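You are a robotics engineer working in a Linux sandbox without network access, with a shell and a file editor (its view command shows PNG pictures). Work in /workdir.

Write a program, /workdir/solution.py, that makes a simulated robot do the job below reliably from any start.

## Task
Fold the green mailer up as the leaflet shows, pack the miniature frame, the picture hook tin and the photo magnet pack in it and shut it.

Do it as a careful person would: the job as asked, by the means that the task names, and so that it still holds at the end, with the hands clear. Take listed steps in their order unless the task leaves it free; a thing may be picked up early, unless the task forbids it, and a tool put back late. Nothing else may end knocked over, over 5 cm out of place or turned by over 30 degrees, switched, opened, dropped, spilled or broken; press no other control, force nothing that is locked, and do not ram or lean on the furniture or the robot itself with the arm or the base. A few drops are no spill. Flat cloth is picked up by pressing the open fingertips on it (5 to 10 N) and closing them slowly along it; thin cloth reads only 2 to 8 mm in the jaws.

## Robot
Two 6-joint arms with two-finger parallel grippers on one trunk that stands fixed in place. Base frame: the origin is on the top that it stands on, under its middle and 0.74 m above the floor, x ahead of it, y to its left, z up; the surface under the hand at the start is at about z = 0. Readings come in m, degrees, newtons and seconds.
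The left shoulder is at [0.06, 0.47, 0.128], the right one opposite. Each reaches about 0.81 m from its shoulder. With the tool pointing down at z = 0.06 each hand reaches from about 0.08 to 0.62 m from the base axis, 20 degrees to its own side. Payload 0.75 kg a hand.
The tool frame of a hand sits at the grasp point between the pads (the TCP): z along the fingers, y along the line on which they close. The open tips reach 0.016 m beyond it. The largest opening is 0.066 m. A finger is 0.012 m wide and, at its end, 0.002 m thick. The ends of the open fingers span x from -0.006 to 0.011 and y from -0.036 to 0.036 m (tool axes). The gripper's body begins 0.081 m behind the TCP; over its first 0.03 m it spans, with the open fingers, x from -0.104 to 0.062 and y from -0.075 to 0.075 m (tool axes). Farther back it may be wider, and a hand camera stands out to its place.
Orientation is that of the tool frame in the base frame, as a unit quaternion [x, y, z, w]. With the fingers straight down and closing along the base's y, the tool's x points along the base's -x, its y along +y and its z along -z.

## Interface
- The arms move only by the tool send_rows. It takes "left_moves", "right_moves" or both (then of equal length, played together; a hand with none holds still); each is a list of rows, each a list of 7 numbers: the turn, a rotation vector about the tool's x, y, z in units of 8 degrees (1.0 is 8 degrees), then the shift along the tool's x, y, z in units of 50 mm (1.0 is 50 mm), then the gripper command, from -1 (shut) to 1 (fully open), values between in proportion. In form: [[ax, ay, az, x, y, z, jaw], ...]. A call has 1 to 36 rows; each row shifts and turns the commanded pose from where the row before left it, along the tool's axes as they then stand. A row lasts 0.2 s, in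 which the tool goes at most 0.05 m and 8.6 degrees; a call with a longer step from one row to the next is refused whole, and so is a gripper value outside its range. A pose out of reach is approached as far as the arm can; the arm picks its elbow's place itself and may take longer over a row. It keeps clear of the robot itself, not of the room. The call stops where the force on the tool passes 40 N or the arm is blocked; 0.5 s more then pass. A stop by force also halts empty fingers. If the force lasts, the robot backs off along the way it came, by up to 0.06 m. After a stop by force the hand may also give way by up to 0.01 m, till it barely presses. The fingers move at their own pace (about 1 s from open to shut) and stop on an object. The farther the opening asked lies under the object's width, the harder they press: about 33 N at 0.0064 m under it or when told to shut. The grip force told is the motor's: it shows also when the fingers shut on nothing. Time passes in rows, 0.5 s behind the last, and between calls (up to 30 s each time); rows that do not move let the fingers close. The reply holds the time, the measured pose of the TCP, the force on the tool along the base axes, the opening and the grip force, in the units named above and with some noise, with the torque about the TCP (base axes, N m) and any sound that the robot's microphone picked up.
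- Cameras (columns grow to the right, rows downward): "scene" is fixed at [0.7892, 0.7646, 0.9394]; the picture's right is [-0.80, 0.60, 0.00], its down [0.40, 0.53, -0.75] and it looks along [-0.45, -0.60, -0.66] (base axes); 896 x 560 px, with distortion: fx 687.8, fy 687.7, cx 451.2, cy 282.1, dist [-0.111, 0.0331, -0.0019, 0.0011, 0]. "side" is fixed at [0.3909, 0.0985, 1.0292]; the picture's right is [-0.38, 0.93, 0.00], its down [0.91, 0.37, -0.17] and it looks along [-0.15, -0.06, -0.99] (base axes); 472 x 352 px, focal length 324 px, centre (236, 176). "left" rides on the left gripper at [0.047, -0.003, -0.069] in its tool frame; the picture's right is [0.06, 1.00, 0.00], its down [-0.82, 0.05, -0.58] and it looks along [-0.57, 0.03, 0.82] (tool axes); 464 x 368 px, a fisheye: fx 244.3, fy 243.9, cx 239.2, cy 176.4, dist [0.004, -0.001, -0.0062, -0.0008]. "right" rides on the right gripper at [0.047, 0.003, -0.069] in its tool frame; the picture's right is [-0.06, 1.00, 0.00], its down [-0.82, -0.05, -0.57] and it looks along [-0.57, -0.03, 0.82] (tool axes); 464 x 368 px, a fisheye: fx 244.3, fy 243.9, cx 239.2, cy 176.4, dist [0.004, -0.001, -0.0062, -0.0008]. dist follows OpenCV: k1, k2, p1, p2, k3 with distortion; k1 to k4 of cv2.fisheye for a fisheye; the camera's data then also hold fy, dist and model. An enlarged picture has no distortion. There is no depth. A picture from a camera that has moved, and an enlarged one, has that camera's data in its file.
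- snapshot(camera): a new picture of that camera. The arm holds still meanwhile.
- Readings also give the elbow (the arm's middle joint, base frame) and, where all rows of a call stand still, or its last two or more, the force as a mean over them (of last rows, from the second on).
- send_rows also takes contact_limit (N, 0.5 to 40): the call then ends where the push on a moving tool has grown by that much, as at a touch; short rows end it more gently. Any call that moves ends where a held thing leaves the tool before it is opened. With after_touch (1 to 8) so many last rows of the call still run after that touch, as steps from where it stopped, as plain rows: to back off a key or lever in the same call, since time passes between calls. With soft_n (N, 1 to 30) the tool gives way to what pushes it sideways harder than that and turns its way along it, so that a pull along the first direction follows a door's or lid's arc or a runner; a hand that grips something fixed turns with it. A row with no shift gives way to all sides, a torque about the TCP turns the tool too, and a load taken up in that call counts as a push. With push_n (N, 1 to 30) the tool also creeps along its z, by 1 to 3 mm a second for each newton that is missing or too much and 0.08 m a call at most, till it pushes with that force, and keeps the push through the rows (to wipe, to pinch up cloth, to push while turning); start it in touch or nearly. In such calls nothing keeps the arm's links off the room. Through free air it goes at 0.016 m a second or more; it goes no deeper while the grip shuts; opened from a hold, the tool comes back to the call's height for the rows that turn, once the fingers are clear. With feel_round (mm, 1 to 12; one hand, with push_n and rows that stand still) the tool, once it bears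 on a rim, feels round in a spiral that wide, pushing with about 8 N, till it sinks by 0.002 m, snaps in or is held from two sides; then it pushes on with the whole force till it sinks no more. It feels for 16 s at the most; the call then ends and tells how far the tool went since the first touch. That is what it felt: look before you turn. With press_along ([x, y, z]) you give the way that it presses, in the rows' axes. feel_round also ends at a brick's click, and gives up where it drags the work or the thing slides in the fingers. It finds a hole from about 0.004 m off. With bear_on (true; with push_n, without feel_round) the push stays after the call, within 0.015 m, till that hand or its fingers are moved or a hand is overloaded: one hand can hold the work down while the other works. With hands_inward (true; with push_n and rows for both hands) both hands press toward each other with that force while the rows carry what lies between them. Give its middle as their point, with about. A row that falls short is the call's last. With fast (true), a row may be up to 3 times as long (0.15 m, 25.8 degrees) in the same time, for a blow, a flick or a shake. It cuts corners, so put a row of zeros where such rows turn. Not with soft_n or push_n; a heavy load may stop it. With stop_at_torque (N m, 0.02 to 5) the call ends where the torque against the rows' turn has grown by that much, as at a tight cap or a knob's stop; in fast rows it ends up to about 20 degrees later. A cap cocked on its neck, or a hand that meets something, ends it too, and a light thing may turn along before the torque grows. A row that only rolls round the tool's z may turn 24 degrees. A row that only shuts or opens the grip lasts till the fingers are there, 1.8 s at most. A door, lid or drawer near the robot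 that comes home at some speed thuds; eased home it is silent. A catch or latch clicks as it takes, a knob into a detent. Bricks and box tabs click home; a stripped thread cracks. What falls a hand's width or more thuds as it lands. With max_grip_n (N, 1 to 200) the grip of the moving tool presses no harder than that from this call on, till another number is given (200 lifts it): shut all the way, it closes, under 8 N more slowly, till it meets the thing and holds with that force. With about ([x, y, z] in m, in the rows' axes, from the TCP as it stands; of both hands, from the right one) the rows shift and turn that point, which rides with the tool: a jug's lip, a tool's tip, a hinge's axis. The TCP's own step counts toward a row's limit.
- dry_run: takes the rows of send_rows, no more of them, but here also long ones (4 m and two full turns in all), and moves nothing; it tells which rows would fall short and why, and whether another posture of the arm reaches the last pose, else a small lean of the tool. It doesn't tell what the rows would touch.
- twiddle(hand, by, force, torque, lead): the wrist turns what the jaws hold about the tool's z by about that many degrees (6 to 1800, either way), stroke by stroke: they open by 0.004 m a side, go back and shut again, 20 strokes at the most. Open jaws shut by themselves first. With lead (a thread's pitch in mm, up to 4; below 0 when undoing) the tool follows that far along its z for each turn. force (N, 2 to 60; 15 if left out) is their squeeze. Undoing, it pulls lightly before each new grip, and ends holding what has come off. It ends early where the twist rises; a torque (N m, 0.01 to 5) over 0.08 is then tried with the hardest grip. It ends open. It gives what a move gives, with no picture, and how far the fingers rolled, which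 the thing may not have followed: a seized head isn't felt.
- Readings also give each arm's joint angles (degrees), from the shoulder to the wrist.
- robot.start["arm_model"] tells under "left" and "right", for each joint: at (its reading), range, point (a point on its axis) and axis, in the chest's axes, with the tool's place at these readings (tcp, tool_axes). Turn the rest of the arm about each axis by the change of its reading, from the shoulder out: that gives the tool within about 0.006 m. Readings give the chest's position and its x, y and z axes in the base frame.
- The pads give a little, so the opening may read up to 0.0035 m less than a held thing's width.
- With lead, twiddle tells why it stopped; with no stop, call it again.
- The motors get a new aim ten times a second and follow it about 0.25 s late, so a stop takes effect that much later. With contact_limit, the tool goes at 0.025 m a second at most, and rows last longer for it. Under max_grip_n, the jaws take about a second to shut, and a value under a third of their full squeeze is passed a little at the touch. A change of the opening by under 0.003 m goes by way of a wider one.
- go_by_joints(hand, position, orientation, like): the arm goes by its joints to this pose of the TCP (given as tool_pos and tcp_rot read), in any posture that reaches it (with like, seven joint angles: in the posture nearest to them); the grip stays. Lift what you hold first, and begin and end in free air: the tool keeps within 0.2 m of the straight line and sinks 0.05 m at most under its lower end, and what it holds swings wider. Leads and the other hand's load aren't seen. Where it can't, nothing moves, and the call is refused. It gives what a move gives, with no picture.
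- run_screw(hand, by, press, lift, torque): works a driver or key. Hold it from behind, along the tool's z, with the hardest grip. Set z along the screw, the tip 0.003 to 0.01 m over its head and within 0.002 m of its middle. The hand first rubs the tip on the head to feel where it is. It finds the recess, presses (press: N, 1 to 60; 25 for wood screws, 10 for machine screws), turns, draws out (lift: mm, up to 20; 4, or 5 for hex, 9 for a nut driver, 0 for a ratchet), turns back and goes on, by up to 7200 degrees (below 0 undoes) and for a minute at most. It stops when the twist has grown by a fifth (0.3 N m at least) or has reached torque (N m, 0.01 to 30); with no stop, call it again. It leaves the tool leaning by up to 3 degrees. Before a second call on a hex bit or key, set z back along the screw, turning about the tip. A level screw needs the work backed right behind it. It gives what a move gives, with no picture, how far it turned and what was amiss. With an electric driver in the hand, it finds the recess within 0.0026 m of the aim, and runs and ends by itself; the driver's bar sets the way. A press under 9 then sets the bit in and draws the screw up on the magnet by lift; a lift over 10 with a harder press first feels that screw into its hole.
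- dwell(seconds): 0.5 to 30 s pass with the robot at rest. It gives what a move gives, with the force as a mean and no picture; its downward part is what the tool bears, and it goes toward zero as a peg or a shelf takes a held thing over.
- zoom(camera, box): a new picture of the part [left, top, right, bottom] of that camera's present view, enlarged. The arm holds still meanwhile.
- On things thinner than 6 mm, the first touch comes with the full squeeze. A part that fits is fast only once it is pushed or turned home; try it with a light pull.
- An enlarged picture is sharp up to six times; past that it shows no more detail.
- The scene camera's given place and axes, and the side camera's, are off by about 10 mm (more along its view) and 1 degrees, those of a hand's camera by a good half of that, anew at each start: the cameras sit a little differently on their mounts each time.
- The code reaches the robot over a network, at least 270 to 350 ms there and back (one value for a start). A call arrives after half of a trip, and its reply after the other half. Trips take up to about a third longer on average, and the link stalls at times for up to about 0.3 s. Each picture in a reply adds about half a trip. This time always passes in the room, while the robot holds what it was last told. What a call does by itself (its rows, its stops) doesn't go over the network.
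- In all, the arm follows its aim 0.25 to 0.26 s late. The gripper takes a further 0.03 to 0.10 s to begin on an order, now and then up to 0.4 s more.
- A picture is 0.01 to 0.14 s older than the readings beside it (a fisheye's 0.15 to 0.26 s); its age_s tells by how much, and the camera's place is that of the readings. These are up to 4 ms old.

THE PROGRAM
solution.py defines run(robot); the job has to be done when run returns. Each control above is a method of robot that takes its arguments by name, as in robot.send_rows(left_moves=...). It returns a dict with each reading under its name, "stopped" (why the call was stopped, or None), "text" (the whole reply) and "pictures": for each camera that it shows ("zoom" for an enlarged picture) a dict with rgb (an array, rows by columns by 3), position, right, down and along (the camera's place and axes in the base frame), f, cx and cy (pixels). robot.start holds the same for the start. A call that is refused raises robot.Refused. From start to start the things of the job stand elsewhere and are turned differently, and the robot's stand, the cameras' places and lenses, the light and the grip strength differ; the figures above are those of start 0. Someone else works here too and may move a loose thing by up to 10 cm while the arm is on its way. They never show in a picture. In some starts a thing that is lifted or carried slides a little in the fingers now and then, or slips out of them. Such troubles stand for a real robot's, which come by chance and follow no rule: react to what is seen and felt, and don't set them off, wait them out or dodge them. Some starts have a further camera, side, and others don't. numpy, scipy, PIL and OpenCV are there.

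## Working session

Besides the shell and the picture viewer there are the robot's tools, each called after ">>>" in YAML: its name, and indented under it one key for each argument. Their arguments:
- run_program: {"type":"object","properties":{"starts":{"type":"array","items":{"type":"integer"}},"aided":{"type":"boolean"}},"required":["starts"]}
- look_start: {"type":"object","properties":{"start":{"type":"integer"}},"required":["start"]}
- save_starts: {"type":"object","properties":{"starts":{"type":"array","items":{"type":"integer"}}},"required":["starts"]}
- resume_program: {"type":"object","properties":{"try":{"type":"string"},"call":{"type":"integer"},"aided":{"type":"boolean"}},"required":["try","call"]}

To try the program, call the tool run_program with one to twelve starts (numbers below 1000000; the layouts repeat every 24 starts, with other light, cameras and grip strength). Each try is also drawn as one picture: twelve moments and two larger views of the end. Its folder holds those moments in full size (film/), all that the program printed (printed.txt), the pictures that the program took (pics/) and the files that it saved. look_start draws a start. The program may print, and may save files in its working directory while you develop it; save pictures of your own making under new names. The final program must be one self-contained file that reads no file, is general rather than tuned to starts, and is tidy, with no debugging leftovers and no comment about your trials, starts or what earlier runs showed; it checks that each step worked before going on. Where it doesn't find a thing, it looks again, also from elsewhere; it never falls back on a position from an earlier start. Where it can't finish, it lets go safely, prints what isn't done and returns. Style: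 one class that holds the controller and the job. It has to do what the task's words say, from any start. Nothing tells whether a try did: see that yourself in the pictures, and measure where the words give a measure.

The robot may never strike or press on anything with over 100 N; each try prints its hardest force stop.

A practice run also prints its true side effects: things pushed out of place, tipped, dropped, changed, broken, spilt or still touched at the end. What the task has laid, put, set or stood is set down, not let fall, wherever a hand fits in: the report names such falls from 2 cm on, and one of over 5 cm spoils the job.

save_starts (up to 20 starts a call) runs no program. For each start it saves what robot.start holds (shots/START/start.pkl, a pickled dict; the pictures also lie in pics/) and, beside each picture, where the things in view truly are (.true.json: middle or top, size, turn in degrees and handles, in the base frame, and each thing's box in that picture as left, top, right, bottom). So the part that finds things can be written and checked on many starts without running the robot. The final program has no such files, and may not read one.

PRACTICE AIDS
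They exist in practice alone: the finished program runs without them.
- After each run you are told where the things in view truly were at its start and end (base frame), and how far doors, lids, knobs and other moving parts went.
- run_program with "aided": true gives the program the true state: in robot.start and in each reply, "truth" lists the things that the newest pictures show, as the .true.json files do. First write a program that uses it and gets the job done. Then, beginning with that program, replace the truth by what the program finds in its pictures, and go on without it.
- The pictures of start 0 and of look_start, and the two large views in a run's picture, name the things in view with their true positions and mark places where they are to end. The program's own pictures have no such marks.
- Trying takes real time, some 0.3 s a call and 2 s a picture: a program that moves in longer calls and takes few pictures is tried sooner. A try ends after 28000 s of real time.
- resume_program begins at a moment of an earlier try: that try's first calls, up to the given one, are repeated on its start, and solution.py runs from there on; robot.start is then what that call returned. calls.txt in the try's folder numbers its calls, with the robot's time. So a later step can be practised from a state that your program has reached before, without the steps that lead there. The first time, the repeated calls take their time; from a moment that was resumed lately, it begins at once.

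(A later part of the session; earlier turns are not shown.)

```bash
cd /workdir; sed -n 1,330p dev/src/d_job.py
```

```text
    # Getting to know the scene

    def survey(self):
        """Find the blank, calibrate arms and cameras on it, and measure where the table ends."""
        self.park(*HANDS)
        self.state[:] = 0
        for hand in HANDS:
            self.anchor(hand)
        whole = self.view_of('scene', self.call('snapshot', camera='scene')['pictures']['scene'])
        self.state[:3] = 230, 0, 0
        self.state[:3] = self.search(whole, self.state, 240, np.arange(-180, 180, 5))
        middle = self.to_base((-70, 0, 0))
        views = []
        state = self.add_view(views, self.state, self.scene_view(middle, 400))
        for hand in HANDS:
            side = SIDE[hand]
            for x, y, z, tilt, toward, roll in TOUR:
                tip = np.array([x, side * y + state[1] / 2 + 10 + 35 * side, z])
                self.go({hand: Pose(tip, tool(tilt, side * toward, roll if side > 0 else 180 - roll), OPEN)})
                self.call('dwell', seconds=0.5)
                state = self.add_view(views, state, self.hand_view(hand))
                self.state = state[:STATE_SIZE].copy()
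                self.anchor(hand)
            self.rise(hand, 170)
            self.park(hand)
        state = self.add_view(views, state, self.scene_view(middle, 400))
        names = [view['name'] for view in views]
        if names.count('scene') < 2 or min(map(names.count, HANDS)) < 6:
            raise RuntimeError('the blank was not seen well enough')
        self.state = self.calibrate(views, state, 0, (4, 2, 2)).state[:STATE_SIZE]
        self.table_edge = self.find_table_edge(views)
        for hand in HANDS:
            self.anchor(hand)

    def is_at(self, goal):
        return (abs(goal - self.state[:3]) < [22, 22, 9]).all()

    def keep_at(self, goal):
        if not self.is_at(goal):
            self.let_go()
            self.slide(goal)

    def slide(self, goal):
        """Slide the mailer to an x, y and yaw under two fingertips."""
        self.look()
        yaw, height = self.state[2], 120
        if self.angle('back') < 30:
            spots = {'left': ((10, 82), tool(20, 95 - yaw)), 'right': ((0, -110), tool(10, -95 - yaw, 180))}
        else:
            spots = {'left': ((-15, 135), tool(35, 82)), 'right': ((-15, -135), tool(35, -82, 180))}

        def above(z):
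            return {hand: self.pose((*spot, z), axes) for hand, (spot, axes) in spots.items()}

        self.go(above(height))
        self.look()
        self.fly(above(16))
        self.land(above(6), 6)
        for attempt in range(6):
            self.look()
            box = self.state[:3].copy()
            if (abs(goal - box) < [8, 8, 3.5]).all():
                break
            stages = np.linspace(box, box + (goal - box) * [1.05, 1.05, 1.25], int(abs(goal - box)[2] / 10) + 2)
            paths = {}
            for hand in spots:
                tips = [self.to_base(self.to_mailer(self.goal[hand].tip), stage) for stage in stages]
                paths[hand] = [Pose(end, self.goal[hand].axes, 0, 1.2 * unit(end - start) - 7 * UP)
                               for start, end in zip(tips, tips[1:])]
            self.move(paths, speed=90)
            self.state[:3] = goal
        self.fly({hand: [Pose(self.here(hand).tip + z * UP, self.goal[hand].axes) for z in (4, 30, height)]
                  for hand in spots})
        self.look()
        if not self.is_at(goal):
            raise RuntimeError('the mailer did not slide into place')

    # Lifting flat flaps

    def lift_flap(self, hand, creases, hinge, azimuth, edge, overhang=False):
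        """Get the outer fingertip of the open hand under a flap and lift it. Returns the table's height as felt.

        `edge(slope, less)` gives the distance from the hinge and the height of a point short of the flap's end.
        Where the flap lies flat on the table, a first push and lift leaves its edge a little raised, and a second,
        more slanted push goes under it.
        """
        outward, width = rz(azimuth)[:, 0], edge(0, 0)[0]
        press, table = 0, 0 if overhang else 2

        def at(x, z, tilt, push=0, press=0):
            return self.pose([*hinge, 0] + x * outward + z * UP, tool(tilt, azimuth), OPEN, 1,
                             -push * outward - press * UP)

        def fingertip():
            here = self.here(hand)
            point = self.to_mailer(here.tip + here.axes[:, 1] * OPEN / 2) - [*hinge, 0]
            return point @ outward, point[2]

        def push_in(tilt, push):
            nonlocal press, table
            self.move({hand: [at(width + 5, 18, tilt), at(width + 4, 10, tilt)]})
            self.land({hand: at(width + 4, table - 1, tilt)}, 3)
            start, table = fingertip()
            self.move({hand: [at(x, table, tilt, force, press) for x, force in
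                              ((start, 0), (width, 2), (width, push), (width, push))]}, speed=20, steady=True)
            end, height = fingertip()
            if height > table + 1.6:
                press += 3
            elif end > width + 3 and start - end < 3:
                press -= 3
                self.move({hand: [at(width, table, tilt, push, press)] * 2}, steady=True)

        def guesses(*slopes):
            shares = (1,) if len(creases) == 1 else (0.5, 0.25, 0.25)
            return {crease: [share * slope for slope in slopes] for crease, share in zip(creases, shares)}

        self.fly({hand: [at(width + 12, 110, 10), at(width + 12, 45, 10)]})
        for attempt in range(6):
            self.look(guesses(0, 12, 25) if attempt else None)
            slope = max(0, sum(map(self.angle, creases)))
            x, z = edge(slope, 0)
            low, depth = max(z - 12, -10 if overhang else table + 2), 0
            if z - low > 3:
                depth = 1 + 0.35 * (z - low)
                self.move({hand: [at(x + 12, z + 20, 22), at(x + 11, low, 22)]})
                self.move({hand: [at(x - depth + 1, low, 22, 2), at(x - depth, low, 22, 3)]}, speed=40, hold=1)
            else:
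                push_in(8, 5)
                self.move({hand: at(width, table + 16, 8)}, speed=100, steady=True)
                push_in(20, 4.5)
            self.move({hand: [at(*edge(angle, max(less, depth)) + [0, table], tilt, push) for angle, less, tilt, push in
                              ((13, 0, 20, 4), (28, 1, 23, 3), (44, 5, 26, 2.5), (62, 13, 27, 2))
                              if angle > min(slope, 50)]}, speed=80)
            self.look(guesses(62, 45, 20, 0))
            if sum(map(self.angle, creases)) > 35:
                return table
            self.fly({hand: [self.shifted(hand, 25 * outward), at(width + 12, 45, 10)]})
        raise RuntimeError(f'the {creases[0]} flap did not come up')

    @staticmethod
    def plain_edge(width):
        return lambda slope, less: (width - less) * np.array([cos(slope), sin(slope)])

    def behind_flap(self, hinge, azimuth, length, table=0):
        """Poses of the outer fingertip behind a lifted flap; `firm` allows for the spring of its crease."""
        outward = rz(azimuth)[:, 0]

        def at(angle, radius, tilt, jaw, firm=0):
            point = [*hinge, 1.5 + table] + arc(outward, radius, angle) + arc(outward, -2, angle + 90)
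            force = arc(outward, firm * (0.42 * angle + 7) * length * 0.0135 / radius, angle + 90)
            return self.pose(point, tool(tilt, azimuth), jaw, 1, force)
        return at

    def crease_front(self):
        """Bend the front wall up once while the blank is flat, so that a finger can get behind it later."""
        overhang = self.table_edge < 405
        self.slide(np.array([305 if overhang else min(295, self.table_edge - 155), -135, 4]))
        holding = tool(35, 82)
        self.go({'left': self.pose((-15, 20, 110), holding), 'right': self.pose((135, -45, 110), tool(10, 0), OPEN)})
        self.press_down('left', (-15, 15), holding, over=30)
        table = self.lift_flap('right', ['front'], (56.5, -45), 0, self.plain_edge(71), overhang)
        at = self.behind_flap((56.5, -45), 0, 183, table)
        self.move({'right': sweep(at, [(70, 56, 25, 60, 1), (98, 56, 25, 50, 1), (40, 56, 25, 50, 0)], 15)
                   + [at(40, 85, 20, 50)]}, speed=120)
        self.rise('right', 110)
        self.rise('left', 110)
        self.look({'front': (50, 35, 10)})

    def crease_back_ear(self):
        """Bend one ear of the back wall half way up, as a handle for that wall."""
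        self.keep_at(np.array([305, -135, 4]))
        holding = tool(24, -20, -90)
        self.go({'left': self.pose((-60, 160, 130), tool(15, 90), OPEN), 'right': self.pose((-85, -20, 130), holding)})
        self.press_down('right', (-95, -20), holding)
        table = self.lift_flap('left', ['back ear+'], (-97, 90), 90, self.plain_edge(53.8))
        at = self.behind_flap((-97, 90), 90, 66, table)
        self.move({'left': sweep(at, [(60, 40, 27, 66, 1), (88, 40, 25, 60, 1), (35, 40, 25, 60, 0)], 15)
                   + [at(35, 70, 25, 60)]})
        self.rise('left', 110)
        self.rise('right', 110)
        self.look({'back ear+': (46, 30, 10)})

    # The front and back walls

    @staticmethod
    def wall_force(angle, radius, way):
        """The force that bends a wall this far; past 130 degrees its ears bear on the card and have to give."""
        torque = 2.5 * (0.42 * angle + 7) + np.interp(angle, [130, 140, 150, 165], [0, 250, 750, 1100])
        return arc((way, 0, 0), torque / radius, 90 + min(angle + 22, 180))

    def creep(self, hand, at, angle, height):
        """Lean on an overfolded wall till the fingertip has sunk to a height; only so will it stay upright."""
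        for _ in range(10):
            force = self.call('dwell', seconds=2)[hand + '_force'][2]
            if self.here(hand).tip[2] <= height:
                break
            if force < 24:
                angle += min(4, (27 - force) / 2.5)
                self.move({hand: at(angle)}, speed=40)

    def raise_back(self):
        """Turn the back wall up by its ear, and press it well past upright with the other hand."""
        flat = self.angle('back') < 20
        if flat:
            self.fold_in('back ear+', self.crease_back_ear, 30)
        self.keep_at(np.array([305, -135, 4]))
        holding = tool(12, -90, -90)
        self.go({'left': self.pose((-60, 300, 220), tool(25, 65), 30), 'right': self.pose((10, -200, 110), holding)})
        self.swing_wrist('left', self.pose((-60, 280, 200), tool(30, 60, 180), 30), True)
        self.press_down('right', (10 if self.table_edge > 350 else -5, -190), holding, 6)
        self.look()
        box = None

        def on_ear(wall, ear, twist=0, press=0, lead=0, jaw=0, back_off=0):
            axes, origin = folded({'back': wall, 'back ear+': ear})['back ear+']
            grip = ry(lead) @ axes @ rz(twist) @ tool(90, 90, 180)
            point = axes @ [-56.5 - np.interp(wall, [45, 128], [48, 43]), 106, 1.5] + origin
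            return self.pose(point - back_off * grip[:, 2], grip, jaw, 0, -press * UP, box)

        turn = [(45, 35, 8, 1.5, 14), (88, 5, 22, 2, 10), (128, -20, 22, 4, 5), (150, -38, 17, 3, 0)]
        wall, ear = self.angle('back'), self.angle('back ear+')
        twist, pinched = np.interp(wall, [0, 45, 88], [-12, 8, 22]), 52 if flat else ear
        self.fly({'left': [on_ear(wall, ear + 2, twist, jaw=36, back_off=gap) for gap in (100, 50)]})
        self.look()
        self.move({'left': [on_ear(wall, pinched - 4, twist, jaw=30, back_off=25), on_ear(wall, pinched, twist, jaw=16)]},
                  speed=80)
        self.move({'left': on_ear(wall, pinched, twist)}, hold=3)
        box = self.state[:3].copy()
        self.move({'left': sweep(on_ear, [(wall, pinched, twist, 0, 0), *(row for row in turn[:3] if row[0] > wall)])},
                  speed=70)
        self.look({'back': (122, 110, 0), 'lid': (0, 12), 'back ear+': (-15, 40)})
        if self.angle('back') < 95:
            raise RuntimeError('the back wall did not come up')
        roll = self.state[2] - 152

        def on_wall(angle, firm=1, gap=3):
            point = [-56.5, 10, 1.5] + arc((-1, 0, 0), 62, angle) + arc((-1, 0, 0), -gap, angle + 90)
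            return self.pose(point, tool(25, -132, roll), force=firm * self.wall_force(angle, 62, -1))

        self.fly({'right': [self.shifted('right', 30 * UP), self.pose((-10, -230, 70), holding),
                            self.pose((-70, -200, 80), tool(15, -132, roll)),
                            self.pose((-55, 10, 80), tool(25, -132, roll)), on_wall(128, 0, 15)]})
        further = sweep(on_ear, turn[2:], 5)
        self.move({'left': further, 'right': [on_wall(a) for a in np.linspace(128, 152, len(further))]}, speed=40)
        self.move({'left': on_ear(158, -45, 17, jaw=18)._replace(axes=further[-1].axes), 'right': on_wall(153)},
                  speed=40, hold=2)
        self.creep('right', on_wall, 153, 26)
        self.move({'left': [on_ear(150, -38, 17, jaw=18)] + [on_ear(150, -38, 17)] * 4, 'right': on_wall(152, 0.5)},
                  speed=50)
        self.move({'left': [on_ear(140, -34, 18, 2)] + [on_ear(128, -28, 22, 3)] * 3,
                   'right': [on_wall(143, 0.2), on_wall(128, 0, 15), self.pose((-60, -60, 90), tool(25, -132, roll)),
                             self.pose((-60, -220, 110), tool(10, -120, -120))]}, speed=120)
        self.move({'left': sweep(on_ear, [(128, -28, 22, 3), (95, -25, 22, 0)], 15)}, speed=100)
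        self.move({'left': [on_ear(95, -25, 22, jaw=30)] * 4 + [on_ear(95, -25, 22, jaw=30, back_off=70)]}, speed=100)
        self.expect({'back': 90, 'back ear+': -25, 'back ear-': -30})
        self.move({'left': self.pose((-60, 290, 190), tool(40, 70, 180)),
                   'right': self.pose((60, -200, 130), tool(10, -45, -45))})
        self.swing_wrist('left', self.pose((-20, 280, 200), tool(25, 90)), False)
        self.look({'back': (90, 80, 100, 60), 'lid': (0, 10, -10), 'back ear+': (-25,), 'back ear-': (-30,)})
        self.expect({'wing+': 0.1, 'wing-': 0.1})

    def raise_front(self):
        """Push the front wall over from behind, so far past upright that it springs back to just short of that."""
        holding = tool(35, 82)
        if self.angle('front') < 60 or not self.is_at(self.station(1)):
            self.slide(self.station(1))
        self.go({'right': self.pose((130, -60, 120), tool(10, 0), 60)})
        self.fly({'right': self.pose((130, 20, 100), tool(10, 0), 60)})
        self.press_down('left', (-28, 120), holding, over=40)
        self.look()
        behind = self.behind_flap((56.5, 30), 0, 183)

        def at(angle, radius=60, tilt=24, jaw=34, firm=1):
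            force = rz(self.state[2]) @ self.wall_force(angle, radius, 1)
            return behind(angle, radius, tilt, jaw)._replace(force=firm * force)

        start = max(30, self.angle('front') - 14)
        turn = [row for row in ((60, 56, 20, 60, 1), (90, 56, 24, 50, 1), (120, 58, 24, 40, 1)) if row[0] > start]
        self.move({'right': [at(start, 90, 12, 60, 0)] + sweep(at, [(start, 58, 15, 60, 0), *turn])}, speed=100)
        self.move({'right': sweep(at, [turn[-1], (135, 58, 24, 36, 1), (147, 60, 24, 34, 1)])}, speed=50)
        self.move({'right': at(self.overfold)}, speed=5)
        self.call('dwell', seconds=3)
        self.move({'right': sweep(at, [(147, 60, 24, 34, 0.5), (140, 56, 24, 36, 0.2), (85, 55, 24, 50, 0),
                                       (70, 55, 24, 50, 0), (70, 90, 12, 50, 0)], 15)})
        self.expect({'front': 87, 'front ear+': -12, 'front ear-': -12})
        self.rise('right', 120)
        self.rise('left', 130)
        self.look({'front': (87, 76, 100, 50), 'front ear+': (-12, -30), 'front ear-': (-12, -30)})
        self.overfold += np.clip(88 - self.angle('front'), 0, 5)

    # The sides

    def fold_ear(self, side, way):
        """Fold in an ear of the front (way 1) or back (way -1) wall: sweep it round, then squeeze it to the wall."""
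        hand, wall = HAND_AT[side], 'front' if way > 0 else 'back'
        ear = f'{wall} ear{SUFFIX[side]}'
        lean = np.tan(np.radians(90 - self.angle(wall)))

        def at(inward, outward, z, jaw=OPEN, firm=0, leaning=1):
            axes = tool(55 if way > 0 else np.interp(outward, [-16, 24], [73, 56]), 90 * side, 90)
            point = (way * (56.5 - inward + leaning * lean * z), side * (90 + outward), z)
            return self.pose(point, axes, jaw, -way * side, firm * unit([-way * outward, -side * inward, 0]))

        if not self.is_at(self.station(side)):
            raise RuntimeError('the box was pushed out of place')
        self.fly({hand: [at(30, 130, 100), at(12, 90, 40)]})
        if self.angle(ear) < 15:
            self.fly({hand: at(12, 60, 32)})
            self.move({hand: [at(12, 18, 30), at(36, 25, 30), at(50, 33, 30, 52), at(58, 35, 30, 40)]}, speed=80)
            self.fly({hand: [at(45, 45, 30), at(40, 68, 34)]})
        self.fly({hand: at(-24, 67, 34)})
        self.move({hand: [at(-25, 35, 30), at(-5, 35, 30), at(10, 32, 30, firm=0.3), at(24, 24, 30, firm=0.6)]},
                  speed=80)
        if self.trailing(hand) > 20:
            self.fly({hand: [at(-20, 35, 30), at(-24, 75, 34), at(12, 90, 60)]}, speed=80)
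            self.look({ear: (0, 30, -20)})
            return
        self.move({hand: [at(33, 12, 32, firm=0.8), at(37, -2, 36, firm=1), at(36, -16, 41, firm=1),
                          at(32, -27, 44, firm=1)]}, speed=80)
        self.move({hand: [at(20, -27, 44, 40, 0, 0.6), at(8, -27, 44, 16, 0, 0.3),
                          at(1.5 - 1.5 * way, -27, 44, 0, 0, 0)]}, speed=40, hold=2)
        squeezed = self.opening(hand) > TWO_LAYERS
        self.fly({hand: [at(23, -27, 44, 20, 0, 0), *(at(43, y, 44, 40, 0, 0) for y in (-27, -27, -3, 45)),
                         at(43, 90, 60, OPEN, 0, 0)]}, speed=100)
        self.check_fold(ear, squeezed, wall)

    def check_fold(self, flap, squeezed, parent):
        """A flap that the jaws have felt against its parent stands square to it; any other has to be looked for."""
        guesses = {parent: (self.angle(parent),)}
        if squeezed:
```

```bash
cd /workdir; sed -n 330,620p dev/src/d_job.py
```

```text
        if squeezed:
            self.expect({flap: 90})
        else:
            guesses[flap] = (10, 45, 90, -30)
        self.look(guesses)

    def station(self, side):
        """Where the box stands while a side is made; it stays at the second place to be packed and shut."""
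        return np.array([277, -118, 0] if side > 0 else [min(280, self.table_edge - 65), 5, 0])

    def hold_for(self, side):
        """Bring the box to a side's station and have the other hand hold it.

        The right hand stands on the base, where it also keeps the lid from leaning in; the left one pinches the
        finished side.
        """
        if side > 0:
            self.keep_at(self.station(side))
            if not self.holder:
                holding = tool(15, -60, 180)
                self.go({'right': self.pose((20, -60, 140), holding)})
                self.fly({'right': self.pose((15, -46, 40), holding)})
                self.press_down('right', (-9, -46), holding, over=25)
        else:
            if not self.holder:
                self.clamp('left', (14, 90), tool(0, 90), 30, 22)
            self.carry()

    def clamp(self, hand, spot, axes, jaw, height, ahead=0):
        """Hold the box by a wall; coming down `ahead` of it keeps the hand from brushing the flap of the lid."""
        def at(z, jaw, ahead=0):
            return self.pose((spot[0] + ahead, spot[1], z), axes, jaw)

        self.go({hand: at(115, jaw, ahead)})
        self.look()
        self.fly({hand: at(84, jaw, ahead)})
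        self.fly({hand: at(84, jaw)})
        self.move({hand: at(height, jaw)}, speed=100)
        self.insist(hand, [at(height, 0)], hold=3, steady=True)
        self.move({hand: at(height, 0)._replace(force=-6 * UP)}, steady=True)
        self.hold_on(hand, 6)

    def fold_ears(self, side):
        hand = HAND_AT[side]
        self.hold_for(side)
        self.swing_wrist(hand, self.pose((70, 200 * side, 150), tool(55, 90 * side, 90), OPEN), True)
        self.look()
        for way, wall in ((1, 'front'), (-1, 'back')):
            self.fold_in(f'{wall} ear{SUFFIX[side]}', lambda: self.fold_ear(side, way))
        self.move({hand: self.pose((0, 230 * side, 170), tool(40, 90 * side, 90), OPEN)})
        self.swing_wrist(hand, self.pose((0, 230 * side, 150), tool(10, 90 * side, 90 - 90 * side), OPEN), False)

    @staticmethod
    def side_point(angle, along, share=0.51, most=90):
        """Y and Z of a point along a side's inner wall when that points an angle above the outward level."""
        outer = min(most, share * angle)
        parts = ((71.1, outer), (6.9, (outer + angle) / 2), (along, angle))
        return [93.2, 1.5] + sum(length * np.array([cos(slope), sin(slope)]) for length, slope in parts)

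    def side_pose(self, side, y, z, tilt, jaw=OPEN, finger=1, press=0):
        """The hand astride a side, with its outer (finger 1) or inner (finger -1) fingertip at a Y and Z."""
        return self.pose((14, side * y, z), tool(tilt, 90 * side, 90 - 90 * side), jaw, finger * side, -press * UP)

    def crease_side(self, side):
        """Get a finger under a flat side and bend it well up, so that it stays raised."""
        hand, sign, at = HAND_AT[side], SUFFIX[side], partial(self.side_pose, side)
        if side > 0 or self.angle('outer-') > 10:
            self.lift_flap(hand, [name + sign for name in ('outer', 'top', 'inner')], (8, 93.2 * side), 90 * side,
                           lambda slope, less: self.side_point(slope, 71.3 - less) - [93.2, 0])
        else:
            self.look()
            self.fly({hand: [at(252, 110, 20), at(252, 30, 30), at(252, 9, 30)]})
            holder = other, held = self.holder
            tipping, pivot = rotation(10 * side * rz(self.state[2])[:, 0]), self.to_base((0, -95 * side, 0))
            tipped = Pose(pivot + tipping @ (held.tip - pivot), tipping @ held.axes, 0, -2 * UP)
            self.move({other: tipped}, spin=12, steady=True)
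            self.move({hand: at(232, 9, 30)}, speed=60)
            self.move({hand: [at(*self.side_point(angle, 64), 30) for angle in (14, 26)], other: [tipped, held]},
                      speed=80, spin=12, steady=True)
            self.holder = holder
            self.move({hand: [at(*self.side_point(45, 60), 27), at(*self.side_point(70, 56), 27)]}, speed=100)
        self.move({hand: [at(*self.side_point(angle, 50), 27) for angle in range(85, 135, 15)]}, speed=100)
        self.fly({hand: [at(*self.side_point(100, 50), 27), at(*self.side_point(70, 50), 27), at(200, 130, 27),
                         at(225, 140, 27, finger=-1)]})
        self.look({'outer' + sign: (35, 20, 0), 'top' + sign: (12,), 'inner' + sign: (12,)})

    def roll_side(self, side):
        """Raise a side, roll its inner wall down over the ears, and press its tabs into the slots."""
        hand, sign, at = HAND_AT[side], SUFFIX[side], partial(self.side_pose, side)

        def over(angle, along, tilt):
            return at(*self.side_point(angle, along, 0.7, 84) + [3 * sin(angle), -3 * cos(angle)], tilt, finger=-1)

        self.hold_for(side)
        if self.angle('top' + sign) < 35:
            self.fold_in('outer' + sign, lambda: self.crease_side(side), 20)
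            self.move({hand: [at(220, 80, 30, finger=-1)] + [over(angle, 56, 30) for angle in range(45, 140, 15)]},
                      speed=100)
            self.move({hand: [over(150, 56, 28), over(165, 55, 25), over(180, 54, 22)]}, speed=50)
        else:
            self.go({hand: at(200, 130, 40)})
            self.look()
            self.fly({hand: at(170, 50, 52)})
            self.move({hand: [at(135, 52, 46), at(104, 54, 32), over(180, 54, 22)]}, speed=50)
        self.expect({'outer' + sign: 47, 'top' + sign: 52, 'inner' + sign: 30})
        self.move({hand: [over(195, 54, 19), over(210, 54, 16)]}, speed=40)
        self.insist(hand, [at(97, z, tilt, jaw, press=2) for z, tilt, jaw in
                           ((28, 12, 52), (20, 10, 44), (17, 8, 36), (17, 6, 30))], speed=30)
        if self.here(hand).tip[2] > 40:
            raise RuntimeError('the inner wall of a side did not go down')
        self.move({hand: at(97, 17, 4, 26, press=1)})
        heard = self.insist(hand, [at(90, 17, 2, 0)], hold=6)
        for jaw, z, press in ((7, 11, 10), (8, 8, 10), (9, 5, 10), (10, 5, 12)):
            if 'click' in heard:
                break
            heard = self.move({hand: at(90, z, 2, jaw, 0, press)}, hold=5)[1]
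        if 'click' not in heard:
            raise RuntimeError('the tabs of a side did not click home')
        z = self.here(hand).tip[2]
        self.move({hand: at(90, z, -3, 9, 0, 3)}, steady=True)
        self.insist(hand, [at(90, z, -3, 0, 0, 3)], hold=2, steady=True)
        self.expect({'outer' + sign: 90, 'top' + sign: 82, 'inner' + sign: 98, 'front ear' + sign: 90,
                     'back ear' + sign: 90}, for_good=True)
        self.let_go()
        self.hold_on(hand, 3)

    def let_go(self):
        """Take the holding hand off the mailer, to its own side."""
        if self.holder:
            hand = self.holder[0]
            point = self.to_mailer(self.goal[hand].tip)
            jaw = 26 if point[2] > 20 or abs(point[1]) > 70 else 0
            axes = rz(-self.state[2]) @ self.goal[hand].axes
            self.move({hand: self.shifted(hand, 0 * UP, jaw)}, hold=2, steady=True)
            self.fly({hand: self.shifted(hand, (88 - point[2]) * UP)})
            clear = self.shifted(hand, (34, 0, 0) if point[0] > 45 else (0, 0, 20))
            self.fly({hand: [clear, clear, self.pose((max(30, point[0] + 34), 220 * SIDE[hand], 150), axes, jaw)]})

    def carry(self):
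        """Draw the box to its second station by the wall that is held, unless it is there."""
        self.look()
        box, goal, hand = self.state[:3].copy(), self.station(-1), self.holder[0]
        if not self.is_at(goal):
            here = self.here(hand)
            self.move({hand: [Pose(self.to_base(self.to_mailer(here.tip), stage), rz(stage[2] - box[2]) @ here.axes, 0,
                                   -3 * UP) for stage in np.linspace(box, goal, 4)[1:]]}, speed=100)
            self.state[:3] = goal
            self.hold_on(hand, 7)
            self.look()
        if not self.is_at(goal):
            raise RuntimeError('the box did not follow the hand')

    def clamp_front(self, hand):
        if not self.holder or self.holder[0] != hand:
            self.let_go()
            self.clamp(hand, (56.5, 50 * SIDE[hand]), tool(0, 0, 90 - 90 * SIDE[hand]), 24, 38, 34)

    def free_box(self):
        """Leave the box standing free at its second station."""
        self.let_go()
        self.look()
        if not self.is_at(self.station(-1)):
            self.clamp_front('left' if self.to_base((56.5, 0, 0))[1] > 0 else 'right')
            self.carry()
            self.let_go()

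    # Packing

    def grasp_axes(self, name, place):
        """The fingers straddle a thing's width; the wrist leans away from the shoulder, if the box leaves room."""
        away = bearing(place[:2] - [60, 470])
        length, width, _ = THINGS[name]
        turns = wrap(place[2] - away + np.array([0, 180])) if length > width else range(-150, 151, 30)

        def worth(axes):
            poses = [Pose(np.r_[place[:2], z], axes) for z in (10, 110)]
            joints = np.array([inverse('left', pose.tip, axes) for pose in poses]) - self.offsets('left')
            spare = min((joints - JOINT_LOW).min(), (JOINT_HIGH - joints).min())
            return min(15, self.clearance(poses[0])) - 20 * max(0, 4 - spare) - 99 * (np.ptp(joints[:, 5]) > 90)

        return max((tool(12, away + turn + skew, -90) for skew in (0, -6, 6, -12, 12) for turn in sorted(turns, key=abs)),
                   key=lambda axes: round(worth(axes) / 5))

    def go_round(self, pose):
        """Take the left hand to a pose by a way that passes the lid at a distance."""
        ends = [self.goal['left'], pose]
        if min(self.to_mailer(end.tip)[0] for end in ends) < 0:
            for end in ends:
                x, y, z = self.to_mailer(end.tip)
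                if y < 215:
                    self.go({'left': end._replace(tip=self.to_base((x, 235, z)))})
        self.go({'left': pose})

    def locate(self, name):
        """Bring the left hand over a thing and return its place, looking from elsewhere if it isn't seen."""
        middle = np.array([190., 340, 0])
        place = self.find_thing(self.scene_view(middle, 330), name, middle, 270, 2)
        for lookout in (*LOOKOUTS, None):
            for _ in range(3):
                if place is None:
                    break
                self.go_round(Pose(np.r_[place[:2], 110], self.grasp_axes(name, place), OPEN))
                over, place = place, self.find_thing(self.hand_view('left'), name, place, 110, 1)
                if place is not None and np.linalg.norm((place - over)[:2]) < 15:
                    return place
            if lookout:
                self.go_round(Pose(np.array(lookout[:3]), tool(10, lookout[3], -90), OPEN))
                place = self.find_thing(self.hand_view('left'), name, middle, 270, 2)
        raise RuntimeError(f'the {name} was not found')

    def holds(self, name):
        return THINGS[name][1] - 8 < self.opening('left') < OPEN - 3

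    def pack(self, name):
        """Take a thing from where it lies and set it down in the box; if that fails, it is put back."""
        self.free_box()
        self.park('right')
        if name in self.brought and self.lies_in_box(name):
            return
        place = self.locate(name)
        axes = self.grasp_axes(name, place)

        def at(z, jaw):
            return Pose(np.r_[place[:2], z], axes, jaw)

        self.go({'left': at(110, OPEN)})
        self.fly({'left': at(40, OPEN)})
        if self.move({'left': at(10, OPEN)}, speed=80)[0] or self.here('left').tip[2] > 16:
            raise RuntimeError(f'the fingers did not get round the {name}')
        self.move({'left': at(10, 0)}, hold=2)
        try:
            self.fly({'left': at(105, 0)})
            self.stow(name)
        except RuntimeError:
            if self.holds(name):
                self.rise('left', 110)
                self.go_round(at(105, 0))
                self.move({'left': [at(10, 0), at(10, OPEN)]}, speed=80, hold=2)
            raise

    def stow(self, name):
        """Set the held thing down in the middle of the box, on those that are already there."""
        height = 7 + THING_HEIGHT * list(THINGS).index(name)

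        def at(x, y, z, jaw=0):
            return self.pose((x, y, z), tool(12, 0, -90), jaw)

        def check_hold():
            if not self.holds(name):
                raise RuntimeError(f'the {name} is not in the fingers')

        check_hold()
        self.go_round(at(25, 150, 105))
        self.look()
        check_hold()
        self.brought.add(name)
        self.fly({'left': [at(15, 0, 100), at(-6, 0, 85)]})
        check_hold()
        self.move({'left': at(-7, 0, height + 9)}, speed=120)
        self.move({'left': at(-7, 0, height)}, speed=40, hold=1)
        check_hold()
        if self.here('left').tip[2] > height + 14:
            raise RuntimeError(f'the {name} did not go down into the box')
        self.move({'left': at(-7, 0, height, OPEN)}, hold=1)
        self.fly({'left': [at(-5, 0, 90, OPEN), at(15, 0, 125, OPEN)]})
        if not self.lies_in_box(name):
            raise RuntimeError(f'the {name} is not seen in the box')

    def lies_in_box(self, name):
        top = 3 + THING_HEIGHT * (1 + list(THINGS).index(name))
        self.go_round(self.pose((15, 0, 125), tool(12, 0, -90), OPEN))
        seen = self.find_thing(self.hand_view('left'), name, self.to_base((0, 0, 0)), 60, 1, top)
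        self.fly({'left': self.pose((30, 150, 130), tool(12, 0, -90), OPEN)})
        return seen is not None

    # The lid

    def crease_tuck(self):
        """Pinch the flap at the lid's end and turn it over."""
        self.free_box()
        self.go({'left': self.pose((30, 230, 170), tool(10, 90), 40)})
        self.clamp_front('right')
        self.look({'lid': (0, 10)})
        lid = self.lid_slope()

        def at(angle, lead=0, jaw=0, y=65):
            axes, origin = folded({'back': 90, 'lid': lid, 'tuck': angle})['tuck']
            return self.pose(axes @ [-256, y, 1.5] + origin, ry(lead) @ axes @ tool(90, 90, 180), jaw)

        start = self.angle('tuck')
        self.go({'left': self.pose((0, 200, 200), tool(30, 90), 40)})
```

```bash
cd /workdir; sed -n 620,850p dev/src/d_job.py; cat dev/src/e_run.py; cat dev/devrun.py
```

```text
        self.go({'left': self.pose((0, 200, 200), tool(30, 90), 40)})
        self.swing_wrist('left', at(start, 0, 40, 130), True)
        self.fly({'left': at(start, 0, 40, 100)})
        self.move({'left': at(start, 0, 40)}, speed=100)
        self.insist('left', [at(start)], hold=3)
        self.move({'left': sweep(at, [(start, 0), (60, 8), (114, 22)])})
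        self.move({'left': sweep(at, [(114, 22), (60, 0)])})
        self.move({'left': at(60, 0, 40)}, hold=1)
        self.fly({'left': at(60, 0, 40, 170)})
        self.swing_wrist('left', self.pose((0, 260, 200), tool(30, 90), OPEN), False)
        self.look({'tuck': (55, 40, 70, 0), 'lid': (self.angle('lid'),)})

    def fold_wing(self, side):
        """Fold in a wing of the lid, as the ears were.

        Its lower edge would catch on the side, so it is first turned over that in a pinch, with the lid leaning back.
        """
        hand, wing, sideways = HAND_AT[side], 'wing' + SUFFIX[side], tool(73, 90 * side, 90)
        self.clamp_front(HAND_AT[-side])
        self.carry()
        lid = np.clip(self.lid_slope(), -3, 3)

        def at(inward, outward, jaw=OPEN):
            return self.pose((inward - 56.5, side * (82 + outward), 130), sideways, jaw, side)

        def pinch(angle, lean, jaw=0, radius=45):
            axes, origin = folded({'back': 90, 'lid': lean, wing: angle})[wing]
            return self.pose(axes @ [-185, side * (82 + radius), 1.5] + origin, axes @ ry(-90) @ sideways, jaw)

        self.go({hand: self.pose((0, 200 * side, 170), tool(30, 90 * side, 90 - 90 * side), OPEN)})
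        self.swing_wrist(hand, at(30, 130), True)
        if self.angle(wing) < 20:
            self.fly({hand: pinch(0, lid, 50, 85)})
            self.move({hand: pinch(0, lid, 50)}, speed=100)
            self.insist(hand, [pinch(0, lid)], hold=3)
            self.move({hand: sweep(pinch, [(0, lid), (6, -14), (30, -16), (55, -8)])}, speed=60)
            self.move({hand: [pinch(25, 0), pinch(25, 0, 40)]}, hold=1)
            self.fly({hand: pinch(20, 0, 40, 95)})
        self.fly({hand: [at(20, 85), at(-16, 72)]})
        self.move({hand: [at(*spot) for spot in ((-18, 42), (5, 42), (22, 38), (36, 28), (43, 13), (44, -3), (39, -18),
                                                 (32, -30))]}, speed=80)
        self.move({hand: [at(20, -30, 40), at(8, -30, 16), at(2, -30, 0)]}, speed=40, hold=2)
        squeezed = self.opening(hand) > TWO_LAYERS
        self.move({hand: [at(23, -30, 24), at(45, -30, 50), *(at(45, y, 54) for y in (-30, -3, 55)), at(45, 110)]},
                  speed=100)
        self.swing_wrist(hand, self.pose((30, 230 * side, 170), tool(10, 90 * side, 90 - 90 * side), OPEN), False)
        self.check_fold(wing, squeezed, 'lid')

    def fold_wings(self):
        for side, sign in SUFFIX.items():
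            self.fold_in('wing' + sign, lambda: self.fold_wing(side))
        self.let_go()
        self.park(*HANDS)

    @staticmethod
    def lid_point(lid, along, tuck=0, beyond=0):
        """A point on the outside of the lid, or one some way along its flap."""
        flap = ry(lid + tuck) @ [-1.5, 0, beyond] if beyond else ry(lid) @ [-1.5, 0, 0]
        return [-56.5, -15, 72.3] + ry(lid) @ [0, 0, along] + flap

    def lid_slope(self):
        return self.angle('back') + self.angle('lid') - 90

    def astride(self, lid, tuck, beyond=48):
        """The open hand across the ridge of lid and flap: one fingertip behind the lid, one before the flap."""
        front = self.lid_point(lid, LID, tuck, beyond)
        down_lid = min(45, np.sqrt(63 ** 2 - (beyond * sin(tuck)) ** 2) - beyond * cos(tuck))
        span = front - self.lid_point(lid, LID - down_lid)
        across, width = ry(max(80, bearing(span[::-2]))) @ UP, np.linalg.norm(span)
        fingers = rotation(20 * across) @ np.cross([0, 1, 0], across)
        axes = np.c_[np.cross(fingers, across), -across, fingers]
        return self.pose(front - width / 2 * across, axes, min(OPEN, width))

    def push_lid_back(self):
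        """Stand a half shut lid up again by pushing on the end of its flap."""
        lid, tuck = self.lid_slope(), self.angle('tuck')

        def at(angle, beyond=58, up=-22):
            return self.pose(self.lid_point(angle, LID, tuck, beyond) + up * UP, rx(20) @ tool(0, 0, 180))

        self.go({'right': at(lid, 90, 40)})
        self.move({'right': [at(lid, 90)] + sweep(at, [(lid,), (-4,)]) + [at(10, 100)]}, speed=80)
        self.fly({'right': at(10, 100, 40)})
        self.look({'lid': (8, 25, lid), 'tuck': (tuck,)})

    def lead_tuck_in(self):
        """Bring the lid down with its flap pinched toward it, so that the flap passes inside the front wall.

        The spring of the flap holds the lid shut, so it is bent no farther than it has to be.
        """
        if self.lid_slope() > 25:
            self.push_lid_back()
        lid, tuck = self.lid_slope(), self.angle('tuck')
        tip, axes = self.astride(lid, tuck, 38)[:2]
        self.go({'right': Pose(tip - 60 * axes[:, 2], axes, OPEN)})
        self.fly({'right': Pose(tip - 20 * axes[:, 2], axes, OPEN)})
        trail, backing = np.zeros(3), self.here('left').tip
        stages = [(lid, tuck, 38), (lid + 4, tuck + 10, 38), (25, 72, 44), (38, 82, 48), (42, 95, 48), (45, 105, 48),
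                  (49, 110, 48), (57, 111, 48), (63, 109, 48)]
        stages = [(max(angle, min(lid, 45)), bend, beyond) for angle, bend, beyond in stages]
        for first, last in ((0, 2), (2, 4), (4, 5), (5, 6), (6, 8)):
            poses = sweep(self.astride, stages[first:last + 1], 3)
            self.insist('right', [pose._replace(tip=pose.tip + trail) for pose in poses], speed=50, spin=20)
            if self.trailing('right') > 24:
                raise RuntimeError('the flap of the lid slipped from under the finger')
            if last == 4:
                self.look({'lid': (42,), 'tuck': (95,)})
            else:
                self.state[0] += min(0, (self.here('left').tip - backing)[0])
            backing = self.here('left').tip
            trail = np.clip(trail + 0.7 * (self.astride(*stages[last]).tip - self.here('right').tip), -14, 14)

    def lid_gap(self):
        """How much higher the lid's outline is near the front than near the hinge, as seen level from the side."""
        view = self.hand_view('right')
        camera, heights = self.camera(view, self.state), np.arange(50, 150, 0.5)
        tops = []
        for x in (30, -35):
            points = [[self.to_base((x + aside, -83, z)) for aside in (-4, 0, 4)] for z in heights]
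            green = sample(view['card'], self.project(view, camera, np.array(points))[0]).mean(1) > 0.6
            tops.append(heights[np.convolve(green, np.ones(8))[:len(green)] > 7].max(initial=0))
        if min(tops) == 0:
            raise RuntimeError('the lid was not seen')
        self.tops = tops  #DEV
        return tops[0] - tops[1]

    def shut(self):
        """Shut the lid against a fingertip behind the box, and see from the side that it stays down."""
        if self.angle('lid') < 25:
            self.free_box()
        backing = tool(55, 135)
        self.go({'left': self.pose((-100, 150, 110), backing)})
        self.look()
        self.fly({'left': [self.pose((-90, 10, 62), backing), self.pose((-72, -5, 58), backing)]})
        self.move({'left': self.pose((-58, -10, 58), backing)}, speed=40)
        self.look({'lid': (self.angle('lid'),), 'tuck': (self.angle('tuck'),)})

        def on_lid(lid, tilt, press=0, jaw=OPEN):
            return self.pose(self.lid_point(lid, 64), ry(tilt) @ rx(20) @ tool(0, 0, 180), jaw, 1, -press * UP)

        if self.angle('lid') < 58 or self.angle('lid') + self.angle('tuck') < 140:
            self.lead_tuck_in()
        else:
            self.go({'right': on_lid(64, 15)._replace(tip=on_lid(64, 15).tip + 60 * UP)})
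        self.insist('right', [on_lid(74, 15, 0, 54)], speed=50, spin=20)
        self.insist('right', [on_lid(80, 5), on_lid(86, 0), on_lid(92, 0, 3)], speed=50, spin=20)
        self.call('dwell', seconds=8)
        self.move({'right': on_lid(76, 0)}, speed=6)
        self.fly({'right': [self.shifted('right', 75 * UP), self.shifted('right', (0, -150, 85))],
                  'left': [self.shifted('left', (-20, 20, 10)), self.shifted('left', (-30, 150, 70))]})
        self.park('left')
        self.go({'right': self.pose((0, -200, 130), tool(30, -90, 90), OPEN)})
        self.look({'lid': (90, 75, 50), 'tuck': (88, 95, 58)})
        self.fly({'right': self.pose((0, -190, 26), tool(30, -90, 90), OPEN)})
        self.call('dwell', seconds=10)
        gap = self.lid_gap()
        self.fly({'right': self.pose((0, -210, 130), tool(30, -90, 90), OPEN)})
        self.park('right')
        if gap > 4.5:
            self.look({'lid': (80, 65, 50), 'tuck': (95, 58)})
            raise RuntimeError('the lid did not stay shut')

    # The whole job

    def fold_in(self, crease, action, angle=70):
        """Work on a crease till it is seen to stay at an angle or more, three times at most."""
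        for _ in range(3):
            if self.angle(crease) < angle:
                action()
        if self.angle(crease) < angle:
            raise RuntimeError(f'the {crease} crease did not stay folded')

    def clear_hands(self):
        """Let go, draw each hand back along its fingers, and take it away to its own side."""
        self.holder = None
        for hand in HANDS:
            self.goal[hand] = self.here(hand)._replace(jaw=min(OPEN, self.opening(hand) + 14))
            with suppress(RuntimeError):
                self.move({hand: self.goal[hand]}, hold=2, steady=True)
        for hand in HANDS:
            here, side = self.goal[hand], SIDE[hand]
            x, y, z = here.tip - 80 * here.axes[:, 2] * (here.tip[2] < 160)
            for spot in (x, y, z), (x, side * max(side * y, side * self.state[1] + 230), max(z, 190)):
                with suppress(RuntimeError):
                    self.fly({hand: here._replace(tip=np.array(spot))}, speed=120)
            with suppress(RuntimeError):
                self.park(hand)

    def attempt(self, step, tries=3):
        """Do a step; when it goes wrong, clear the hands, see how things stand, and begin it again."""
        for number in range(tries):
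            try:
                if number and self.table_edge:
                    self.look()
                return step()
            except (RuntimeError, ValueError, cv2.error) as trouble:
                self.trouble = trouble  #DEV
                self.clear_hands()
                if number == tries - 1:
                    raise RuntimeError(trouble) from trouble

    def steps(self):
        return [('finding the mailer', self.survey),
                ('creasing the front wall', lambda: self.fold_in('front', self.crease_front, 30)),
                ('raising the back wall', lambda: self.fold_in('back', self.raise_back, 84)),
                ('raising the front wall', lambda: self.fold_in('front', self.raise_front, 84)),
                ('folding in the left ears', lambda: self.fold_ears(1)),
                ('rolling the left side', lambda: self.roll_side(1)),
                ('folding in the right ears', lambda: self.fold_ears(-1)),
                ('rolling the right side', lambda: self.roll_side(-1)),
                *((f'packing the {name}', lambda name=name: self.pack(name)) for name in THINGS),
                ('bending the flap of the lid', lambda: self.fold_in('tuck', self.crease_tuck, 40)),
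                ('folding in the wings', self.fold_wings),
                ('shutting the lid', self.shut)]

    def work(self):
        steps = self.steps()
        for index, (_, step) in enumerate(steps):
            try:
                self.attempt(step)
            except RuntimeError as trouble:
                print(f'Stopped, because {trouble}. Not done: {", ".join(name for name, _ in steps[index:])}.')
                return
        print('The mailer is folded up, packed and shut.')


def run(robot):
    MailerPacker(robot).work()
import pickle,time,traceback,inspect,base64
LOG=open('log.txt','w')
def log(*a): print(*a,file=LOG,flush=True)
def ri(v): return str(np.round(v).astype(int).tolist()).replace(' ','')
def short(n):
    w=n.split()[2:]; g={'right':'+','left':'-'}.get(w[0],''); w=' '.join(w[1:] if g else w)
    return {'front wall':'front','back wall':'back','front ear':'front ear','back ear':'back ear','lid wing':'wing','outer wall':'outer','wall top':'top','inner wall':'inner','lid':'lid','tuck flap':'tuck'}.get(w,w.split()[-1])+g
AB=lambda n:n.replace('front ear','fe').replace('back ear','be').replace('front','F').replace('back','B').replace('outer','o').replace('inner','i').replace('top','t').replace('wing','w')
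def where():
    f=[x for x in inspect.stack(0)[1:] if x.lineno<NSRC and x.function not in('move','fly','go','insist','play','call','<lambda>','land','look')]
    return ' '.join(f'{x.function}:{x.lineno}' for x in f[:1])
class DevPacker(MailerPacker):
    def __init__(s,robot):
        s.fresh=set(); s.lastpic=-9; s.n=0; s.tr={}; s.ta={}; s.last={}
        if STATE and robot.start['time']>1:
            s.robot=robot; s.reading=robot.start; d=pickle.loads(STATE); s.__dict__.update(d)
            s.goal={h:Pose(*g) for h,g in s.goal.items()}; s.holder=s.holder and (s.holder[0],Pose(*s.holder[1]))
        else: super().__init__(robot)
        s.marks={}; s.pics=[]; s.looks=[]; s.take(robot.start)
    def mark(s,name):
        d={k:v for k,v in s.__dict__.items() if k not in('robot','reading','marks','pics','looks','views')}; d['goal']={h:tuple(g) for h,g in s.goal.items()}; d['holder']=s.holder and (s.holder[0],tuple(s.holder[1]))
        d['scene']={k:v for k,v in s.scene.items() if k!='rgb'}|{'rgb':np.zeros(s.scene['rgb'].shape[:2]+(0,))}
        s.marks[name]=(s.n,pickle.dumps(d)); pickle.dump(s.marks,open('marks.pkl','wb')); log('MARK',name,s.n,'t',round(s.reading['time']),'cpu',round(time.process_time()),'real',time.strftime('%H:%M'))
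    def take(s,r):
        if 'truth' in r: s.fresh=(s.fresh if 'pictures' in r and r['pictures'] and s.n-s.lastpic==1 else set())|{short(t['name']) for t in r['truth'] if 'now' in t and t['name'].startswith('green mailer ')}
        if r.get('pictures'): s.lastpic=s.n
        for t in r.get('truth',[]):
            s.tr[t['name']]=t
            if 'now' in t and t['name'].startswith('green mailer '): s.ta[short(t['name'])]=t['now']
    def call(s,control,**k):
        try: r=super().call(control,**k)
        except RuntimeError as e: s.n+=REFUSED_COUNTS; log('  REFUSED',where(),str(e)[:200]); raise
        s.n+=1; s.take(r)
        if r.get('stopped'): log('  STOP',where(),r['stopped'][:110])
        for l in r['text'].split('\n'):
            if 'heard' in l or 'short' in l: log('  TEXT',l[:140])
        return r
    def truebox(s):
        m=s.tr.get('green mailer'); return np.array([m['centre'][0]*1000,m['centre'][1]*1000,wrap(m['yaw']-90)]) if m else s.state[:3].copy()
    def changes(s):
        now=dict(s.ta); m=s.tr.get('green mailer'); o=[f'{AB(k)}={v:.0f}' for k,v in now.items() if abs(v-s.last.get(k,0))>=1.5 and s.last.update({k:v}) is None]
        if m:
            b=ri(s.truebox())+(f" tilt{m['tilt']}" if m['tilt'] else '')
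            if b!=s.last.get('box'): o.append('box'+b); s.last['box']=b
        return ' '.join(o)
    def move(s,paths,**k):
        r=super().move(paths,**k); T=rz(-s.state[2])
        log(f' m{s.n} {where()}',' | '.join(f"{h[0].upper()}{ri(s.to_mailer(s.here(h).tip))} e{ri(T@(s.here(h).tip-s.goal[h].tip))} F{ri(T@s.reading[h+'_force'])} w{s.opening(h):.1f}" for h in paths),s.changes())
        return r
    def track(s,views,guesses):
        x0=s.state.copy(); b=super().track(views,guesses); x=b.state; s.views=(views,x); d=x[:3]-s.truebox()
        log(f'L{s.n} {where()}',''.join(v['name'][0] for v in views),f"{b.hits}/{b.misses}/{b.stray}",'err',d.round(1),'slack',[round(float(np.linalg.norm(x[49+6*i:52+6*i])),1) for i,v in enumerate(views) if v['name']!='scene'],
            ' '.join(f"{AB(n)}:{x[i]:.0f}({s.ta.get(n,0):.0f}{'' if n in s.fresh else '?'})" for n,i in CREASE.items() if n in guesses or (n in s.fresh and abs(x[i]-s.ta[n])>5)),s.changes())
        s.save(views,dict(x0=x0,guesses=guesses,x=x)); return b
    def save(s,views,d):
        if SAVE: pickle.dump(d|dict(locked=s.locked,edge=s.table_edge,ta=dict(s.ta),box=s.truebox(),tr={n:s.tr.get(n) for n in THINGS},mounts=s.mounts,scene={k:v for k,v in s.scene.items() if k!='rgb'},where=where(),
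            views=[{k:v[k] for k in('name','focal','centre','size','joints','reading') if k in v}|{'jpg':cv2.imencode('.jpg',v['rgb'][...,::-1],[cv2.IMWRITE_JPEG_QUALITY,93,cv2.IMWRITE_JPEG_SAMPLING_FACTOR,cv2.IMWRITE_JPEG_SAMPLING_FACTOR_444])[1]} for v in views]),open(f'look{s.n:04d}.pkl','wb'))
    def view_of(s,name,picture):
        v=super().view_of(name,picture); v['reading']={k:x for k,x in s.reading.items() if k.startswith(HANDS)}; return v
    def add_view(s,views,state,view):
        n=len(views); x=super().add_view(views,state,view); m=view.get('match'); log(f' cal{s.n}',view['name'],m and (int(m['hits']),int(m['misses'])),'' if len(views)>n else 'REJECTED'); s.save([view],dict(x0=state,x=x,cal=1)); return x
    def survey(s):
        super().survey(); log('CAL err',(s.state[:3]-s.truebox()).round(1),'edge',s.table_edge,'L',s.state[19:31].round(1),'R',s.state[31:43].round(1))
    def find_thing(s,view,name,*a):
        p=super().find_thing(view,name,*a); t=s.tr.get(name)
        log(f'T{s.n}',view['name'],name,p if p is None else p.round(),round(s.score,2),t and p is not None and ('err',(p[:2]-np.array(t['centre'][:2])*1000).round(1),wrap(p[2]-t['yaw'],180))); s.save([view],dict(x0=s.state.copy(),x=s.state.copy(),thing=(name,a))); return p
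    def clear_hands(s):
        e=s.__dict__.pop('trouble',None); log('TROUBLE',repr(e)[:200],e and [f'{f.name}:{f.lineno}' for f in traceback.extract_tb(e.__traceback__)[1:] if f.lineno<NSRC]); s.shot(); super().clear_hands()
    def probe(s,on_lid): pass
    def setup(s,first): pass
    def shot(s):
        v=s.scene_view(s.to_base((0,0,50)),260); cv2.imwrite(f'shot{s.n:04d}.jpg',v['rgb'][...,::-1])
REFUSED_COUNTS=0
def run(robot):
    s=DevPacker(robot); steps=s.steps(); FIRST=FIRST_*(robot.start['time']>1); s.setup(FIRST)
    try:
        for i in range(FIRST,min(LAST+1,len(steps))):
            log('==',i,steps[i][0]); s.attempt(steps[i][1]); s.mark(i+1)
        log('DONE',{AB(k):round(v) for k,v in s.ta.items()},[(ri(s.to_mailer(np.array(s.tr[n]['centre'])*1000))) for n in THINGS if n in s.tr])
    except Exception as e:
        log('FAILED',repr(e)[:200],[f'{f.name}:{f.lineno}' for f in traceback.extract_tb(e.__traceback__)[1:] if f.lineno<NSRC]); s.shot()
```

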